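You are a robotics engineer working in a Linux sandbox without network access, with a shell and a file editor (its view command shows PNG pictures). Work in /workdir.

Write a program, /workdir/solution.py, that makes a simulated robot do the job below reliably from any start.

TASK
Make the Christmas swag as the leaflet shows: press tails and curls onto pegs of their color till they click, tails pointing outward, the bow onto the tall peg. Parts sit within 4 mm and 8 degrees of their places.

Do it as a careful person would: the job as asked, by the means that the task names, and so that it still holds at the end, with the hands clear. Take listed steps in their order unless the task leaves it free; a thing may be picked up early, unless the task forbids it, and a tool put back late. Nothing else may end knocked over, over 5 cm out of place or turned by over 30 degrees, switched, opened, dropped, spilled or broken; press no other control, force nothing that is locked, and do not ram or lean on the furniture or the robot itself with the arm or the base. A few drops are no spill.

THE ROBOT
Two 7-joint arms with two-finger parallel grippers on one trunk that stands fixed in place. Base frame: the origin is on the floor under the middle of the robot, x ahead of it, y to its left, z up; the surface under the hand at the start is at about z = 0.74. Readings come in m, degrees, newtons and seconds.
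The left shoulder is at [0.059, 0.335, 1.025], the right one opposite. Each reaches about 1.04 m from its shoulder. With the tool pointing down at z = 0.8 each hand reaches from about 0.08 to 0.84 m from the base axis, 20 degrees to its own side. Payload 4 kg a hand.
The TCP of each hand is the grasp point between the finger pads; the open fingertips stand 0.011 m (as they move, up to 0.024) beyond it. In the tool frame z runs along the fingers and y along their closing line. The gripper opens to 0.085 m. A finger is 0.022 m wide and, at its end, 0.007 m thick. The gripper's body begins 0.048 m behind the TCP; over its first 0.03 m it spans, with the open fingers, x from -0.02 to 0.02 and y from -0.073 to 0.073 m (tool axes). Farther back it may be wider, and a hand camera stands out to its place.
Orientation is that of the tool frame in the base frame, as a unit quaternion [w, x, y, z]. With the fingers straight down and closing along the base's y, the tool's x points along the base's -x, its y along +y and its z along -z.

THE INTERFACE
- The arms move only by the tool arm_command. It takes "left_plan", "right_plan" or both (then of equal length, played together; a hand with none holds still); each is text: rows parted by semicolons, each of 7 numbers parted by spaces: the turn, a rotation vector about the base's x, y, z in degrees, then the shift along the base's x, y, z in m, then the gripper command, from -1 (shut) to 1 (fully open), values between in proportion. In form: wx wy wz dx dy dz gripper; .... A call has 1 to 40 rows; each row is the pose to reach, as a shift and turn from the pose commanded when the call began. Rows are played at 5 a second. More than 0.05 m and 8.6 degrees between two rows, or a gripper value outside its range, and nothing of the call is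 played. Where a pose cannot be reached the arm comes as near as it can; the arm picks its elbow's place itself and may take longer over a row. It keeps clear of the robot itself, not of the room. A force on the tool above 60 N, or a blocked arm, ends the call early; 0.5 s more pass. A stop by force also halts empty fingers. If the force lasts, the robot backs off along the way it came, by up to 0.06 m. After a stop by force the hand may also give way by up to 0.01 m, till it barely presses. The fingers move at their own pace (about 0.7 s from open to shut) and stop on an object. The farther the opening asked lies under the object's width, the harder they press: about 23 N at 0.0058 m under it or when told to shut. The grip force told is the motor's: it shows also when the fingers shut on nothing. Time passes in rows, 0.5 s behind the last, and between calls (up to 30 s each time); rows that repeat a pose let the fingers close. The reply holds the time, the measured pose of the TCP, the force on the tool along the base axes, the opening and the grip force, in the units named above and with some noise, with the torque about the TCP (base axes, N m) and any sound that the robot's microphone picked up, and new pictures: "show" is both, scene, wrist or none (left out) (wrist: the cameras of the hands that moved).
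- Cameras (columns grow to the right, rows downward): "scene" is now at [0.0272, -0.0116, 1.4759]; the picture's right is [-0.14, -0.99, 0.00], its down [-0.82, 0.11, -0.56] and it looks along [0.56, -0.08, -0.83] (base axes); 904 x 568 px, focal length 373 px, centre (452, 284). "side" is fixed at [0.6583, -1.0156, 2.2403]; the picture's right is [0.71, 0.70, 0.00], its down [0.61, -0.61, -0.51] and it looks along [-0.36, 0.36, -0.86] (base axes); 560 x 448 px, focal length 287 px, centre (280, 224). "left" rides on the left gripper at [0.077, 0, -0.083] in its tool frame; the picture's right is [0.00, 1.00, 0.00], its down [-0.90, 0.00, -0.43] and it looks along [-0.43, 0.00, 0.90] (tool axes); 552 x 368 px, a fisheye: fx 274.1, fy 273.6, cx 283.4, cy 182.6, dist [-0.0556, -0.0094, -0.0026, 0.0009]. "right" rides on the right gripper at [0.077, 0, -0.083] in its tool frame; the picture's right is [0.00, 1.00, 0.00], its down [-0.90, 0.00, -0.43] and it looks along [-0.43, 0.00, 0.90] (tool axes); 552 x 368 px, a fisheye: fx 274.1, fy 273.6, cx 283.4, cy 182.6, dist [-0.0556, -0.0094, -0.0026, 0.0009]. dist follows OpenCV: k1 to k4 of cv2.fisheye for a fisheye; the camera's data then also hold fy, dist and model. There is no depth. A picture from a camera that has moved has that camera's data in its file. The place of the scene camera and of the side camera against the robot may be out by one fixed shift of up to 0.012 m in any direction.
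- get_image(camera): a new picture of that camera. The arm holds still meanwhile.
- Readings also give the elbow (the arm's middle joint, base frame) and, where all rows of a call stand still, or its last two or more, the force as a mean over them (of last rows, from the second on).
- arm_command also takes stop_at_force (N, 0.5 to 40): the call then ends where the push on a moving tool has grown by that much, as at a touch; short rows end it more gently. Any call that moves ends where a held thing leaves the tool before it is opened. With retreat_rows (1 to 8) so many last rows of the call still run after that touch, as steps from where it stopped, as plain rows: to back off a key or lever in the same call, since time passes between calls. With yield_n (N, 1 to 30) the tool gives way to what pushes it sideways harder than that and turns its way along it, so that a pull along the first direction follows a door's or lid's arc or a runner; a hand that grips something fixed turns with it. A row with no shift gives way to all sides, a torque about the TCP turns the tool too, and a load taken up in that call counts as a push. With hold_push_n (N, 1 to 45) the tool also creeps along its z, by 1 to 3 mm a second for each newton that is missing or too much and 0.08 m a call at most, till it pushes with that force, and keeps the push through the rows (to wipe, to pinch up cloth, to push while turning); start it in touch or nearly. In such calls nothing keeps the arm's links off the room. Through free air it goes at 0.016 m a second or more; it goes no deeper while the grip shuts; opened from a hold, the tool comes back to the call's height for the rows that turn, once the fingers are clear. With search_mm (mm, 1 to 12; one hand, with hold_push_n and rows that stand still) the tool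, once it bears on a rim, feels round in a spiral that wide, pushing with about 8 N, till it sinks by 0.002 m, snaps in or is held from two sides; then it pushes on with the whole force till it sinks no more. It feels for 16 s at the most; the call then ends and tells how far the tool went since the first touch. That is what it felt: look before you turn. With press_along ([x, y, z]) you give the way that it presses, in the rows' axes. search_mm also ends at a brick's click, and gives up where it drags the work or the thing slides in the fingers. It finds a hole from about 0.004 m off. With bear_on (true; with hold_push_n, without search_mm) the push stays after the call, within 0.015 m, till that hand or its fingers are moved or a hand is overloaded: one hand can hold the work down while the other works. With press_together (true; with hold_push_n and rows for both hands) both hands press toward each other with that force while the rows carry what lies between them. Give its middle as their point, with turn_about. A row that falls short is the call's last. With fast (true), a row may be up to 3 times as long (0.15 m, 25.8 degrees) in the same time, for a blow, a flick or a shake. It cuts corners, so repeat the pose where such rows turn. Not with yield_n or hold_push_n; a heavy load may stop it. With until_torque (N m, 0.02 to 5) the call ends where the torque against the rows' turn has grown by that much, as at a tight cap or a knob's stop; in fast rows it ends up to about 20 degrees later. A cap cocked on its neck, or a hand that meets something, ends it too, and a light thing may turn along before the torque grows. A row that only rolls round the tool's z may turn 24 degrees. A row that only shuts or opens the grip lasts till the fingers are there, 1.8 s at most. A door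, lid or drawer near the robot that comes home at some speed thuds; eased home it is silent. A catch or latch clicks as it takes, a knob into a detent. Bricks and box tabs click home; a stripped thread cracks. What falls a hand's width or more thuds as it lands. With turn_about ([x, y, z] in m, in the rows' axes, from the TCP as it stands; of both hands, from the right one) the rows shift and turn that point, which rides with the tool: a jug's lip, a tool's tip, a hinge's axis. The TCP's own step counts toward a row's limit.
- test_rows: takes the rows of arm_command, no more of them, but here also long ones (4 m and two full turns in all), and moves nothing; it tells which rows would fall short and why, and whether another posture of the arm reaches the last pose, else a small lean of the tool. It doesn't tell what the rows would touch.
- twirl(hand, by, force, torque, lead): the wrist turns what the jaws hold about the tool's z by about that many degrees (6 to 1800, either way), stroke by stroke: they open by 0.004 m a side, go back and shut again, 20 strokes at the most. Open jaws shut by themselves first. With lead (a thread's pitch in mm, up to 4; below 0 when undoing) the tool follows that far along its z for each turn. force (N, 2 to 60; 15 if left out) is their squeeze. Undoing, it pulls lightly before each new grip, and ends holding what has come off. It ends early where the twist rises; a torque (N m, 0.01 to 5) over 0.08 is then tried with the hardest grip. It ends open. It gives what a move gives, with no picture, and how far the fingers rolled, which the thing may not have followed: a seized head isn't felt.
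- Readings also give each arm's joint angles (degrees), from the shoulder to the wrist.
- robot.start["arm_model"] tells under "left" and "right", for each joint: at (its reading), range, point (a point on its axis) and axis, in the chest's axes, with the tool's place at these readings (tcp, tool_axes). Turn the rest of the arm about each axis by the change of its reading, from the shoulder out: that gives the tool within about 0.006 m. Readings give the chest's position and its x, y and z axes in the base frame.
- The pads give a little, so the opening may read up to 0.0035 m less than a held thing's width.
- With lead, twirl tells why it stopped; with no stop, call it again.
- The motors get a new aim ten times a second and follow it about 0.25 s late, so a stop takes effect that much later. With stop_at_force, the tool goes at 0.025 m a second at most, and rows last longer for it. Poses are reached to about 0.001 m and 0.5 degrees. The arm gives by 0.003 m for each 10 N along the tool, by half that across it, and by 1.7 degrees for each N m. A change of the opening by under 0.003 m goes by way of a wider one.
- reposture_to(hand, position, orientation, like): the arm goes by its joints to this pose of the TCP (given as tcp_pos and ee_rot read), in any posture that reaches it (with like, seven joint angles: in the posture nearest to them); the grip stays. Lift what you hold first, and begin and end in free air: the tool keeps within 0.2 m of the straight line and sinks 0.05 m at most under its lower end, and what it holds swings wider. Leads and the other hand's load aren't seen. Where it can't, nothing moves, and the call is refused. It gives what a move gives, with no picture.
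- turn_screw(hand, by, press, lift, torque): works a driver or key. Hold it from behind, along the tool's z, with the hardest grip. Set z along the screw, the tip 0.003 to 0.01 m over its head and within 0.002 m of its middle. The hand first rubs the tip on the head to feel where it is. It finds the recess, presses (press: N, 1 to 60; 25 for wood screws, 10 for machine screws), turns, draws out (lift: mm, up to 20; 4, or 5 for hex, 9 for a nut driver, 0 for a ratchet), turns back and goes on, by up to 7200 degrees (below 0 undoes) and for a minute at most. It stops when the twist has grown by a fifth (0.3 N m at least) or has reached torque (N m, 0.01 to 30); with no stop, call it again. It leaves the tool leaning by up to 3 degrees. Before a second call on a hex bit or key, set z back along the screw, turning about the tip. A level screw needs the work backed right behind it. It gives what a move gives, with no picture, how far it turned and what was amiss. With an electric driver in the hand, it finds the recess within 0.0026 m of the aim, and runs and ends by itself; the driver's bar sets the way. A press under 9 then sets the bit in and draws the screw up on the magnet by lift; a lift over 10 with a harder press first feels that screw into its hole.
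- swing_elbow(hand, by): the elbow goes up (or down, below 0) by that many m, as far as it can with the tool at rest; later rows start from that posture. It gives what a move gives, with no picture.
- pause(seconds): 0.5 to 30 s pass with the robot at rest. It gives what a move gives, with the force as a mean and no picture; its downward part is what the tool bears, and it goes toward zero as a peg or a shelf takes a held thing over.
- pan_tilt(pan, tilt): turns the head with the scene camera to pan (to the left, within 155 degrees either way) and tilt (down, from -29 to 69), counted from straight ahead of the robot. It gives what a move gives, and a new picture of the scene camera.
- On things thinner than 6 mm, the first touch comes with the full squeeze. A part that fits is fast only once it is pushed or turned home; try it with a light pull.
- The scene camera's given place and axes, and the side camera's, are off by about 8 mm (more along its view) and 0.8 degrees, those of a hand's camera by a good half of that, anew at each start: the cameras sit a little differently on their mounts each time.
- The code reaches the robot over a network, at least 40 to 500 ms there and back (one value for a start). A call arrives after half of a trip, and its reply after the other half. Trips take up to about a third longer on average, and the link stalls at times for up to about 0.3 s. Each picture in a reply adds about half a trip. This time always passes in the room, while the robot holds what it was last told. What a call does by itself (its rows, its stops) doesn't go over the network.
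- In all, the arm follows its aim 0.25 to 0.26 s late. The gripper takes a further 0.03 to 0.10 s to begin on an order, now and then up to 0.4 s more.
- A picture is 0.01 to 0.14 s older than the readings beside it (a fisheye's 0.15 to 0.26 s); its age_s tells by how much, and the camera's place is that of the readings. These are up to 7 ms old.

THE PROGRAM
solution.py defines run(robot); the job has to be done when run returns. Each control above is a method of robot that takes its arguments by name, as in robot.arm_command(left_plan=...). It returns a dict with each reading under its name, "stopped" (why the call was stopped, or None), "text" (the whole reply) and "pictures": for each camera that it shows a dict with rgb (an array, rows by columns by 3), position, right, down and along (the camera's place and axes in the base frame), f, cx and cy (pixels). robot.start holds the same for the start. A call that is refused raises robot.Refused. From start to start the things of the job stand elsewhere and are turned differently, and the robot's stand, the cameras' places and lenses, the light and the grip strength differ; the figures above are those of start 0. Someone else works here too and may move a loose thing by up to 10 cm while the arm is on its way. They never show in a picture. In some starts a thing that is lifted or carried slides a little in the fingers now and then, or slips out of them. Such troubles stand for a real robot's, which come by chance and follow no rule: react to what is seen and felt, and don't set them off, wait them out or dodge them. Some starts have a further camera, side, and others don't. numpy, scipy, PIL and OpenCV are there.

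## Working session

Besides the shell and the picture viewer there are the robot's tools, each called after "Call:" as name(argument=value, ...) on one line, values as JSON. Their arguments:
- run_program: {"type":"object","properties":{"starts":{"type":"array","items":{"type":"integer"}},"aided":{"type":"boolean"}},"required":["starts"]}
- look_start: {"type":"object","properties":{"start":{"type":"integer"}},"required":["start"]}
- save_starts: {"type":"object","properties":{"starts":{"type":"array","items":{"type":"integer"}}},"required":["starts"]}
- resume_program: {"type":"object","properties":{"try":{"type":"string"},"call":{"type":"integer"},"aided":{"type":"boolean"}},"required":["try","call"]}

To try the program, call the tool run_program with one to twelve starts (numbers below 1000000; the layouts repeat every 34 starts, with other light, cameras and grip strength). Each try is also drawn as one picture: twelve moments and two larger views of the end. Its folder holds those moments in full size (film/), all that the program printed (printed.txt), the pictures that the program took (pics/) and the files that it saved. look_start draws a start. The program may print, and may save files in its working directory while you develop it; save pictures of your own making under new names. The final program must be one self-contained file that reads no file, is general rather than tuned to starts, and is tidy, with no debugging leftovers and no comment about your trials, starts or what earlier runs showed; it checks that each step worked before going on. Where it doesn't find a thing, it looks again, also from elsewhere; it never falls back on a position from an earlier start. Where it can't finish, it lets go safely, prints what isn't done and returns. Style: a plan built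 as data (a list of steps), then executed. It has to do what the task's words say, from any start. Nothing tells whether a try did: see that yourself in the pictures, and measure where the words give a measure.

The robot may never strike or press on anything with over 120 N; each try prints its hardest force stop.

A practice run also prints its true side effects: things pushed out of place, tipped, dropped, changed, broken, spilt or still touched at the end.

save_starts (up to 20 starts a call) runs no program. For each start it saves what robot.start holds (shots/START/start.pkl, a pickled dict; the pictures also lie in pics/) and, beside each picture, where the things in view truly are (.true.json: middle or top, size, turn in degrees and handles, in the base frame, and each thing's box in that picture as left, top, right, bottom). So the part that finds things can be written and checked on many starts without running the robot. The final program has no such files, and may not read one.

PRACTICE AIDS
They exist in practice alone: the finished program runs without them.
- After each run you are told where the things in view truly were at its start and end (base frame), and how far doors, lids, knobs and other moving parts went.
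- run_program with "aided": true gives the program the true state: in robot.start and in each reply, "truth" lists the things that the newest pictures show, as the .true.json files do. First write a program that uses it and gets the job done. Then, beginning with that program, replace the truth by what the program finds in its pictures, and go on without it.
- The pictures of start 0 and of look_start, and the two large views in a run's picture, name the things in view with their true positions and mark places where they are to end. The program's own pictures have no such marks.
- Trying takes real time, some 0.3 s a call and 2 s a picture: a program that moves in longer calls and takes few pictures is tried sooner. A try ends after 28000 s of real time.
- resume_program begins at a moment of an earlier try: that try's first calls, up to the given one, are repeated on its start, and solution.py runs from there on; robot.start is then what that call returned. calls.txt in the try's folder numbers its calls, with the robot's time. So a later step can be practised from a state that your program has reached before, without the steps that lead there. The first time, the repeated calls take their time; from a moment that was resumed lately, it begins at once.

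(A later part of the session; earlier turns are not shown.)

```bash
cd /workdir && ls && wc -l src/* && cat build.sh && cat src/head* && cat src/dev.py
```

```text
ba.py
build.sh
cal0.pkl
cal10.pkl
cal2.py
cal8.pkl
cm.py
cm2.py
cm3.py
cm4.py
curlfit.pkl
curlq.npy
curls.pkl
d.sh
dist.pkl
ed.py
elbow.pkl
ex
fake.py
fitcurl.py
geo.py
gs.py
jl.py
lg.py
ly.py
ly2.py
lying.pkl
maps.pkl
mkascii.py
mkmaps.py
mont.py
ov.py
pf.py
pics
prof.py
pv.py
rows.pkl
runs
scene1.pkl
scenes.pkl
scenes2.pkl
shots
solution.py
src
src_013
start0
sw.py
sweep.pkl
sweep.py
t1.py
t10.py
t11.py
t12.py
t13.py
t2.py
t3.py
t4.py
t5.py
t6.py
t7.py
t8.py
t9.py
th.py
ti.py
tr.py
v
   140 src/dev.py
    13 src/head.py
   170 src/p0_maps.py
   248 src/p1_shapes.py
   359 src/p2_vision.py
   181 src/p3_arms.py
   491 src/p4_world.py
   432 src/p5_job.py
  2034 total
#!/bin/bash
# ./build.sh [dev [LIMIT]]
cd /workdir/src
{ cat head.py p0_maps.py; for f in p1_shapes p2_vision p3_arms p4_world p5_job; do [ $f = p1_shapes ] && echo || { echo; echo; }; cat $f.py; done
  if [ "$1" = dev ]; then cat dev.py; echo "LIMIT = ${2:-99}"; [ -n "$3" ] && cat $3; fi; } > ../solution.py
python3 -c "import ast;ast.parse(open('/workdir/solution.py').read())" && wc -l ../solution.py
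import copy
import re
from collections import Counter, namedtuple
from dataclasses import dataclass
from functools import lru_cache, partial

import cv2
import numpy as np
from scipy import fft, ndimage
from scipy.optimize import least_squares
from scipy.spatial import cKDTree
from scipy.spatial.transform import Rotation



# ================================================================ development add-on
import pickle, time, traceback, inspect
LOG, TAGS, OUT = [], [], open("dev.txt", "w")
BEGAN, REAL = time.time(), 1800
LAST = {"clock": 0, "n": 0}


def say(*words):
    OUT.write("%6.1f #%d " % (LAST["clock"], LAST["n"]) + " ".join(str(w) for w in words) + "\n")
    OUT.flush()


class Stop(Exception):
    pass


class Spy:
    def __init__(self, robot):
        self._r, self.start, self.Refused = robot, robot.start, robot.Refused
        LOG.append({"n": 0, "tags": (), **{k: v for k, v in robot.start.items() if k != "pictures"}})

    def __getattr__(self, name):
        def call(**kw):
            t0 = time.time()
            try:
                reply = getattr(self._r, name)(**kw)
            except self._r.Refused as e:
                say("REFUSED", name, str(e)[:200], str(kw)[:200])
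                LAST["refused"] = LAST.get("refused", 0) + 1
                if LAST["refused"] > 3:
                    raise Stop()
                raise
            LAST["n"] += 1
            if time.time() - BEGAN > REAL:
                raise Stop()
            LAST["clock"] = reply.get("clock", LAST["clock"])
            entry = {k: v for k, v in reply.items() if k != "pictures"}
            entry.update(real=time.time() - BEGAN, took=time.time() - t0, cpu=time.process_time(), n=LAST["n"], call=name, kw=kw, tags=tuple(TAGS),
                         cams={c: {k: v for k, v in p.items() if k != "rgb"} for c, p in (reply.get("pictures") or {}).items()})
            LOG.append(entry)
            if name in ("swing_elbow", "reposture_to"):
                say("  ", name, kw["hand"], LOG[-2][kw["hand"] + "_joint angles"], reply[kw["hand"] + "_joint angles"])
            if reply.get("stopped") and "as much as" not in reply["stopped"] or "out of reach" in reply["text"] or reply.get("heard") not in (None, "snap"):
                say("!!", name, reply.get("stopped"), reply.get("heard"), [l for l in reply["text"].split("\n") if "reach" in l])
            return reply
        return call


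def pose_text(T):
    return "(%.4f %.4f %.4f y%.1f t%.0f)" % (*T[:3, 3], heading(T), tilt(T))


def traced(cls, name, after=None):
    plain = getattr(cls, name)

    def wrapper(self, *a, **k):
        TAGS.append(name)
        try:
            result = plain(self, *a, **k)
        finally:
            TAGS.pop()
        if after:
            after(self, result, *a)
        return result
    setattr(cls, name, wrapper)


def after_picture(job, view, arm):
    s = job.scene
    LOG[-1]["state"] = dict(arm=arm.name, mount=arm.mount.copy(), tool=view.tool, table=s.table.copy(), frame=s.frame.copy(),
                            leaflet=s.leaflet.copy(), filled=[tuple(p) for p in s.filled], opening=arm.opening,
                            loose=[(p.name, p.pose.copy(), p.slant, p.score) for p in s.loose],
                            hold=arm.hold and (arm.hold.name, arm.hold.pose.copy(), arm.hold.width))


def after_choose(job, result, parts, peg):
    t, direct = result
    a, b = t.arm.in_range(stances_of(np.array([t.part.pose @ approach(t.grip), t.goal @ t.grip.pose])))
    say("  choose", len(parts), t.arm.name, pose_text(t.part.pose), "sc%.2f" % t.part.score, "cost%.1f" % t.cost,
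        "twist", t.arm.twists(np.array([a, b])).round(), "lean", a[4].round(), b[4].round(), "skew", t.grip.skew,
        "" if direct else "STAGE " + pose_text(t.goal))


for _n, _a in dict(picture=after_picture, choose=after_choose,
                   calibrate=lambda j, r, arm: say("calibrated", arm.name, (arm.mount[:3, 3] * 1000).round(1), Rotation.from_matrix(arm.mount[:3, :3]).as_rotvec(degrees=True).round(2), pose_text(j.scene.frame)),
                   measure_table=lambda j, r: say("table", j.scene.table.ravel(), "leaflet", pose_text(j.scene.leaflet)),
                   find_scene=lambda j, r: say("scene", j.scene.table.ravel(), pose_text(j.scene.frame)),
                   take_stock=lambda j, r: say("stock", len(j.scene.loose), "short", dict(j.scene.shortage())),
                   check_frame=lambda j, r, arm, v, peg: say("  frame", r, pose_text(j.scene.frame), arm.hold and ("hold sc%.2f" % getattr(arm.hold, "score", 0), pose_text(LAST["grip"] @ arm.hold.pose))),
                   pick_up=lambda j, r, t: LAST.update(grip=t.grip.pose) or say("  held w%.4f" % t.arm.opening, pose_text(t.grip.pose @ t.arm.hold.pose)),
                   press_on=lambda j, r, arm, peg, seat: say("  SNAP", len(j.scene.filled), "touches", sum("press_on" in e["tags"] and e["kw"].get("stop_at_force") == 5 for e in LOG[LAST.get("mark", 0):])),
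                   examine=None, set_down=lambda j, r, *a: say("  set down"), sight_peg=None, look_at=None, park=None, rise=None,
                   regroup=None, let_go=None, check_hold=None, travel=None, mount=None).items():
    if hasattr(Job, _n):
        traced(Job, _n, _a)

_carry_out = Job.carry_out


def carry_out(self, step):
    say("STEP", step.what)
    LAST["mark"] = len(LOG)
    LAST["job"] = self
    if len(self.scene.filled if self.scene else ()) >= LIMIT and "press" in step.what:
        raise Stop()
    return _carry_out(self, step)


Job.carry_out = carry_out
_setback = Setback.__init__


def setback(self, text):
    say("SETBACK", text)
    LAST["setbacks"] = LAST.get("setbacks", 0) + 1
    if LAST["setbacks"] > 14:
        raise Stop()
    _setback(self, text)


Setback.__init__ = setback
_run, _print = run, print
print = lambda *a: say("PRINT", *a)


def run(robot):
    began = time.time()
    try:
        _run(Spy(robot))
    except Stop:
        say("STOPPED")
    except Exception:
        say("CRASH", traceback.format_exc())
        _print("CRASH", traceback.format_exc()[-400:])
    finally:
        pickle.dump(LOG, open("log.pkl", "wb"))
        text = open("dev.txt").read()
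        _print("snaps", text.count("SNAP"), "setbacks", text.count("SETBACK"), "clock", LAST["clock"], "real", round(time.time() - began), "cpu", round(time.process_time()))
```

```bash
cd /workdir && cat src/p0_maps.py | cut -c1-160 | head -80; cat src/p1_shapes.py
```

```text
DOTTED_MAP = """
....................................................
.......................r....r.......................
......................ggrrrggg......................
.....................gggggggrgg.....................
....................gggrrggrrrgg....................
...................gggrrgggrrrggg...................
..................ggggrrggggrrrggg..................
.................grrgrrggggggrrgrrgg................
................rrrrggggggggggggrrrr................
...............rrrrggggggggggggggrrrr...............
.............grrrrrggggrrggrrggggrrrrrg.............
............ggrrrrggggrrrggrrrggggrrrrgg............
...........ggrrrrgggggrrrggrrrgggggrrrrgg...........
..........ggggggggrrggrrrggrrrggrrgggggggg..........
.........ggggggggrrrggrrrggrrrrgrrrrggggggg.........
........ggggggggrrrrggrrrggrrrggrrrrrggggggg........
.......ggggggggrrrrrggrrrgggrrggrrrrrgggggggg.......
......gggggggggrrrrrggrrggggrgggrrrrrggggggggg......
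.....gggrrrrgggrrrrrggggggggggggrrrrrgggrrrrggg.....
.....grrrrrrggggrrrggggggggggggggrrrggggrrrrrrg.....
....ggrrrrrrggggggggggggggggggggggggggggrrrrrrrg....
....grrrrrrrggggggggggggggggggggggggggggrrrrrrrg....
...ggrrrrrrggggggggrggggggggggggrggggggggrrrrrrgg...
...ggrrrrrgggrggggrrrrggg..ggggrrrggggrgggrrrrrgg...
...ggggggggrrrrgggrrrrggg..gggrrrrgggrrrrggggggggg..
..ggggggggrrrrrggrrrrrggg..gggrrrrrggrrrrrgggggggg..
..ggggggggrrrrrrgrrrrrrgg..ggrrrrrrgrrrrrrrggggggg..
..gggggg.grrrrrrgrrrrrrgg...ggrrrrrgrrrrrrr.gggggg..
.............rrgggrrrrgg....ggrrrrgggrr.............
..............rgggrrrrgg.....grrrrgggr..............
...............ggggrrgg......ggrrgggg...............
................gggggg........gggggg................
................gggggg........gggggg................
.................gggg..........gggg.................
..................ggg..........ggg..................
...................g............g...................
....................................................
....................................................
"""

STRIPED_MAP = """
....................................................
.......................r....w.......................
......................wwwrrwwr......................
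.....................wwrwwwwwrr.....................
....................wwrrwwwrrwrr....................
...................wrrrwwwwrrwrrrr..................
..................wrrrrwrrwrrwrrrr..................
................rrrrrwwrrrwrrwrrrrww................
...............rrrrrwwrrrrwrrwrrrrww................
..............rrrrrwwrrrrrwrrwrrrrwww...............
.............rrrrwwrrrrrrwwrrwrrrrwwwww.............
............rrrwwwrrrrrrwwrrrwrrrrwwwwww............
...........rrwwwrrrrrrrwwwrrrwrrrrwwwwwww...........
..........wwwwwrrrrrrrwwwwrrrwrrrrwwwwwwwr..........
.........wwwrrrrrrrrwwwwwwrrrwrrrrwwwwwwrrr.........
........wwrrrrrrrrwwwwwwwwrrrwrrrwwwwwwwrrrr........
.......rrrrrrrrrwwwwwwwwwrrrwwrrrwwwwwwwrrrrr.......
......rrrrrrrrrwwwwwwwwwwrrrwwrrrwwwwwwwrrrrrr......
.....rrrrrrrrwwwwwwwwwwwwrrrwwrrrwwwwwwrrrrrrrr.....
.....rrrrrwwwwwwwwwwwwwwwrrrwrrrrwwwwwwrrrrrrrw.....
....rrrrwwwwwwwwwwwwwwwrrwwwwrrrrwwwwwrrrrrrrwww....
....rrwwwwwwwwwwwwwwrrrrrwwwwrrrrwwwwwrrrrrrrwww....
...rrwwwwwwwwwrrrrrrrrrrrwwwwrrrwwwwwrrrrrrrwwwrr...
...wwwwwwwwwrrrrrrrrrrrrr..wrrrrwwwwwrrrrrrwwwwrr...
...wwwwwwwwrrrrrrrrrrrrrr..rrrrrwwwwrrrrrrwwwwrrrr..
..wwwwwwwrrrrrrrrrrrrrrrr..rrrrrwwwwrrrrrwwwwrrrrr..
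..wwwwwrrrrrrrrrrrrrrrrrw..rrrrwwwwwrrrrwwwwrrrrrr..
..wwwwrrrrrrwwrrrrrrrrrrw...rrrwwwwwrrrwwww.rrrrrr..
.............wwwwwwwwwww....rrrwwwwwrrr.............
..............wwwwwwwwww.....rrwwwwrrr..............
...............rrrrrwrw......rrwwwwrr...............
................rrrrrr........rwwwwr................
................rrrrrr........wwwwwr................
.................rrrr..........wwww.................
..................rrr..........www..................
...................r............w...................
....................................................
....................................................
# Heights over the table, in m.
TABLE_Z = 0.74
TABLE_SIZE = np.array([0.70, 1.39])
WALL_GAP = 0.02
DISC_Z = 0.008
PIN_LENGTH = 0.011
LEAFLET_LEAN = 29.0
SEAT_Z = {"green": DISC_Z, "white": DISC_Z, "tan": DISC_Z, "red": DISC_Z, "tall": 0.036}

# The pegs in the frame's own axes (x runs to the tip), each with the heading that the leaflet
# gives the part on it.
Peg = namedtuple("Peg", "colour x y heading")
PEGS = [Peg(colour, x / 1000, y / 1000, heading) for colour, places in {
    "green": [(-170, 123.3, 80), (-170, -123.3, -80), (105, 58.6, 80), (105, -58.6, -80)],
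    "white": [(-220, 0, 180), (-47, 94.4, 80), (-47, -94.4, -80), (220, 0, 0)],
    "tan": [(-55, 0, 0), (20, 0, 0), (95, 0, 0), (162, 0, 0)],
    "red": [(-85, 76, 0), (-85, -76, 0), (-15, 61, 0), (-15, -61, 0), (55, 56, 0), (55, -56, 0)],
    "tall": [(-160, 0, 0)],
}.items() for x, y, heading in places]
PART_FOR = {"green": "dotted tail", "white": "striped tail", "tan": "jute curl", "red": "red curl", "tall": "bow"}

# Colours, as shares of the table's white.
PALETTE = {
    "r": (0.64, 0.16, 0.16), "d": (0.43, 0.09, 0.10), "w": (0.86, 0.81, 0.83),
    "g": (0.43, 0.49, 0.27), "l": (0.54, 0.66, 0.34), "t": (0.70, 0.58, 0.49),
    "_": (1.0, 1.0, 1.0), "a": (0.80, 0.80, 0.80), "k": (0.42, 0.40, 0.40),
    "f": (0.78, 0.58, 0.55), "m": (0.40, 0.24, 0.22),
    "j": (0.43, 0.30, 0.26), "p": (0.58, 0.35, 0.32), "s": (0.63, 0.51, 0.48), "b": (0.55, 0.44, 0.37),
    "e": (0.54, 0.19, 0.15), "o": (0.44, 0.30, 0.20), "i": (0.42, 0.27, 0.24), "v": (0.43, 0.37, 0.26),
}
PLASTIC = (0.13, 0.23, 0.16)
PEG_COLOURS = {"green": (0.45, 0.75, 0.22), "white": (1.0, 1.0, 1.0), "tan": (0.85, 0.65, 0.35),
               "red": (0.95, 0.18, 0.15), "tall": PLASTIC}


# ---------------------------------------------------------------- poses (4 x 4 matrices)

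def shift(x=0.0, y=0.0, z=0.0):
    pose = np.eye(4)
    pose[:3, 3] = x, y, z
    return pose


def turn(x=0.0, y=0.0, z=0.0):
    """The turn by a rotation vector given in degrees."""
    pose = np.eye(4)
    pose[:3, :3] = cv2.Rodrigues(np.radians([x, y, z]))[0]
    return pose


def carry(pose, points):
    return np.asarray(points) @ pose[:3, :3].T + pose[:3, 3]


def carry_each(poses, points):
    return (poses[:, :3, :3] @ points.T + poses[:, :3, 3:]).swapaxes(1, 2)


def unit(vectors):
    return vectors / (np.linalg.norm(vectors, axis=-1, keepdims=True) + 1e-12)


def angle_between(one, other):
    return np.degrees(np.arccos(np.clip((unit(one) * unit(other)).sum(-1), -1, 1)))


def heading(pose):
    return np.degrees(np.arctan2(pose[1, 0], pose[0, 0]))


def tilt(pose):
    return np.degrees(np.arccos(np.clip(pose[2, 2], -1, 1)))


def apart(one, other):
    return np.linalg.norm(one[:2, 3] - other[:2, 3])


def wrapped(angle, period=360):
    return (angle + period / 2) % period - period / 2


# ---------------------------------------------------------------- what the things look like

def span(low, high, step):
    return np.linspace(low, high, max(2, int(np.ceil(abs(high - low) / step)) + 1))


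def grid(*axes):
    return np.stack(np.meshgrid(*axes, indexing="ij"), -1).reshape(-1, len(axes))


def lathe(profile, step):
    """Points on the surface of revolution through the (radius, height) pairs of profile."""
    rings = []
    for start, end in zip(profile, profile[1:]):
        for radius, z in np.linspace(start, end, len(span(0, np.hypot(*np.subtract(end, start)), step))):
            angle = span(0, 2 * np.pi, step / max(radius, step))[:-1]
            rings.append(np.c_[radius * np.cos(angle), radius * np.sin(angle), np.full(len(angle), z)])
    return np.concatenate(rings)


def painted(points, colour):
    return np.c_[points, np.broadcast_to(colour, points.shape)]


def placed(look, pose):
    return np.c_[carry(pose, look[:, :3]), look[:, 3:]]


def letters(text):
    return np.array([list(row) for row in text.split()])


def nearest_of(mask):
    return tuple(ndimage.distance_transform_edt(~mask, return_distances=False, return_indices=True))


def sheet(cells, pitch, step):
    """Turn a letter map into flat points about its middle, with their colours."""
    filled = cells != "."
    colours = np.array([[PALETTE[c.lower()] for c in row] for row in cells[nearest_of(filled)]])
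    middle = (np.array(cells.shape) - 1) / 2
    places = grid(*(span(-0.5, size - 0.5, step / pitch) for size in cells.shape))
    places = places[ndimage.map_coordinates(filled * 1.0, places.T, order=1, mode="grid-constant") > 0.45]
    colour = [ndimage.map_coordinates(colours[..., c], places.T, order=1, mode="nearest") for c in range(3)]
    return (places - middle) * pitch, np.transpose(colour)


def tail_look(text, step):
    flat, colour = sheet(letters(text), 0.0025, step)
    flat[:, 0] += 0.0475
    arch = np.interp(np.hypot(*flat.T), [0.012, 0.035, 0.05, 0.065, 0.08, 0.1],
                     [0.028, 0.031, 0.029, 0.023, 0.014, 0.003])
    return np.concatenate([
        np.c_[flat, arch, colour],
        painted(lathe([(0, 0), (0.008, 0), (0.008, 0.02)], step), PLASTIC),
        painted(lathe([(0.0085, 0.02), (0.0085, 0.032), (0.007, 0.032)], step), (0.18, 0.36, 0.2)),
        painted(lathe([(0.0068, 0.033), (0.0068, 0.034), (0, 0.034)], step), (0.77, 0.22, 0.24))])


def curl_look(bands, inside, rims, step):
    """A round foot and four banded rolls that lean outward, two of them a little higher."""
    pieces = [painted(lathe([(0, 0), (0.017, 0), (0.017, 0.003), (0.0065, 0.003), (0.0065, 0.014)], step), PLASTIC)]
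    for corner, top, rim in zip([(1, 1), (-1, 1), (-1, -1), (1, -1)], 2 * (0.0775, 0.069), 2 * rims):
        profile = [(0.006, 0.012), (0.012, 0.028), (0.0145, 0.048), (0.0155, top - 0.004)]
        wall = lathe(profile, step)
        band = np.int32(np.interp(wall[:, 2], [0.012, top - 0.004], [0, len(bands) - 0.01]))
        roll = np.concatenate([painted(wall, np.array([PALETTE[c] for c in bands])[band]),
                               painted(lathe([(radius - 0.0025, z) for radius, z in profile], step), PALETTE[inside]),
                               painted(lathe([profile[-1], (0.0155, top), (0.0105, top)], step), PALETTE[rim])])
        slope = 0.0124 * np.array(corner) / (top - 0.008)
        roll[:, :3] += np.c_[np.outer(roll[:, 2] - 0.008, slope), -roll[:, :2] @ slope]
        pieces.append(roll)
    return np.concatenate(pieces)


def bow_look(step):
    """Capitals in the bow's map are the upper loops; the lower ones run on beneath them."""
    cells = letters(BOW_MAP)
    upper = np.char.isupper(cells)
    flat, colour = sheet(np.where(upper, cells[nearest_of(np.char.islower(cells))], cells), 0.003, step)
    lower = np.c_[flat, np.interp(np.hypot(*flat.T), [0, 0.055, 0.07, 0.08], [0.03, 0.042, 0.039, 0.03]), colour]
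    flat, colour = sheet(np.where(upper, cells, "."), 0.003, step)
    z = np.interp(np.hypot(*flat.T), [0.015, 0.04, 0.055], [0.06, 0.073, 0.066])
    knot = (abs(flat[:, 0]) < 0.011) & (abs(flat[:, 1]) < 0.015)
    z[knot] = 0.076 + 0.013 * np.sqrt(1 - (flat[knot, 0] / 0.0115) ** 2)
    return np.concatenate([lower, np.c_[flat, z, colour]])


def leaflet_look(step):
    """The printed face; the origin is the middle of its lower edge."""
    flat, colour = sheet(letters(LEAFLET_MAP), 0.01, step)
    face = np.c_[np.zeros(len(flat)), -flat[:, 1], 0.15 - flat[:, 0]]
    return np.c_[carry(turn(y=LEAFLET_LEAN), face), colour]


def frame_outline(step, margin=0.0):
    flat = grid(span(-0.236 - margin, 0.243 + margin, step), span(-0.152 - margin, 0.152 + margin, step))
    return flat[abs(flat[:, 1]) < margin + np.interp(flat[:, 0], [-0.236, 0.243], [0.152, 0.034])]


def peg_look(colour, step):
    seat = SEAT_Z[colour]
    post = [(0.006, DISC_Z), (0.006, seat - 0.003), (0.009, seat - 0.003), (0.009, seat), (0.003, seat)]
    return np.concatenate([
        painted(lathe([(0.013, DISC_Z - 0.003), (0.013, DISC_Z), (0.0109, DISC_Z)], step), PLASTIC),
        painted(lathe([(0.0102, DISC_Z), (0.003, DISC_Z)] + (post if seat > DISC_Z else []), step),
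                PEG_COLOURS[colour]),
        painted(lathe([(0.0023, seat), (0.0023, seat + PIN_LENGTH), (0, seat + PIN_LENGTH)], step), PALETTE["w"])])


def seat_of(peg):
    """The pose, in the frame's axes, of a part that sits on this peg."""
    return shift(peg.x, peg.y, SEAT_Z[peg.colour]) @ turn(z=peg.heading)


def frame_look(filled, step):
    flat = frame_outline(step)
    pieces = [painted(np.c_[flat, np.full(len(flat), 0.002)], PALETTE["f"])]
    pieces += [peg_look(peg.colour, step) + (peg.x, peg.y, 0, 0, 0, 0) for peg in PEGS]
    return np.concatenate(pieces + [placed(look_of(PART_FOR[peg.colour], step), seat_of(peg)) for peg in filled])


@lru_cache(None)
def look_of(name, step):
    """A thing's surface as rows of x, y, z, red, green, blue, about step apart.

    The frame goes by the tuple of its pegs that already bear a part.
    """
    if isinstance(name, tuple):
        return frame_look(name, step)
    if name in PEG_COLOURS:
        return peg_look(name, step)
    return {"dotted tail": partial(tail_look, DOTTED_MAP),
            "striped tail": partial(tail_look, STRIPED_MAP),
            "jute curl": partial(curl_look, "jjjjjjjppsp", "j", "bb"),
            "red curl": partial(curl_look, "eeeooeeeooe", "i", "ev"),
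            "bow": bow_look, "leaflet": leaflet_look}[name](step)


# ---------------------------------------------------------------- the room that things take up

def drums(*sizes):
    """Points on upright drums, each given as (x, y, radius, bottom, top)."""
    return np.concatenate([lathe([(0, low), (radius, low), (radius, top), (0, top)], 0.0014) + (x, y, 0)
                           for x, y, radius, low, top in sizes])


def leaflet_bulk():
    flat = grid(span(-0.004, 0.19, 0.0014), span(-0.212, 0.212, 0.0014))
    return np.c_[flat, np.clip((flat[:, 0] + 0.004) / np.tan(np.radians(LEAFLET_LEAN)), 0, 0.265)]


def frame_bulk():
    flat = frame_outline(0.0014)
    return np.concatenate([np.c_[flat, np.full(len(flat), DISC_Z)], drums((-0.24, 0, 0.02, 0, DISC_Z))])


LEAFLET_BULK, FRAME_BULK = leaflet_bulk(), frame_bulk()
PIN_BULK = drums((0, 0, 0.006, 0, PIN_LENGTH))
PEG_ROOM = drums((0, 0, 0.045, 0, PIN_LENGTH))
TAIL_BULK = drums((0, 0, 0.009, 0, 0.034),
                  *[(x, side * y, radius, low, top) for side in (1, -1) for x, y, radius, low, top in
                    ((0.022, 0.009, 0.01, 0.015, 0.032), (0.04, 0.02, 0.018, 0.015, 0.032),
                     (0.058, 0.04, 0.019, 0.004, 0.026), (0.074, 0.018, 0.017, 0.002, 0.023))])
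CURL_BULK = drums((0, 0, 0.017, 0, 0.014), (0, 0, 0.026, 0.014, 0.078))
BOW_BULK = drums((0, 0, 0.016, 0, 0.093), (0, 0, 0.077, 0.008, 0.048), (0, 0, 0.055, 0.048, 0.074))
```

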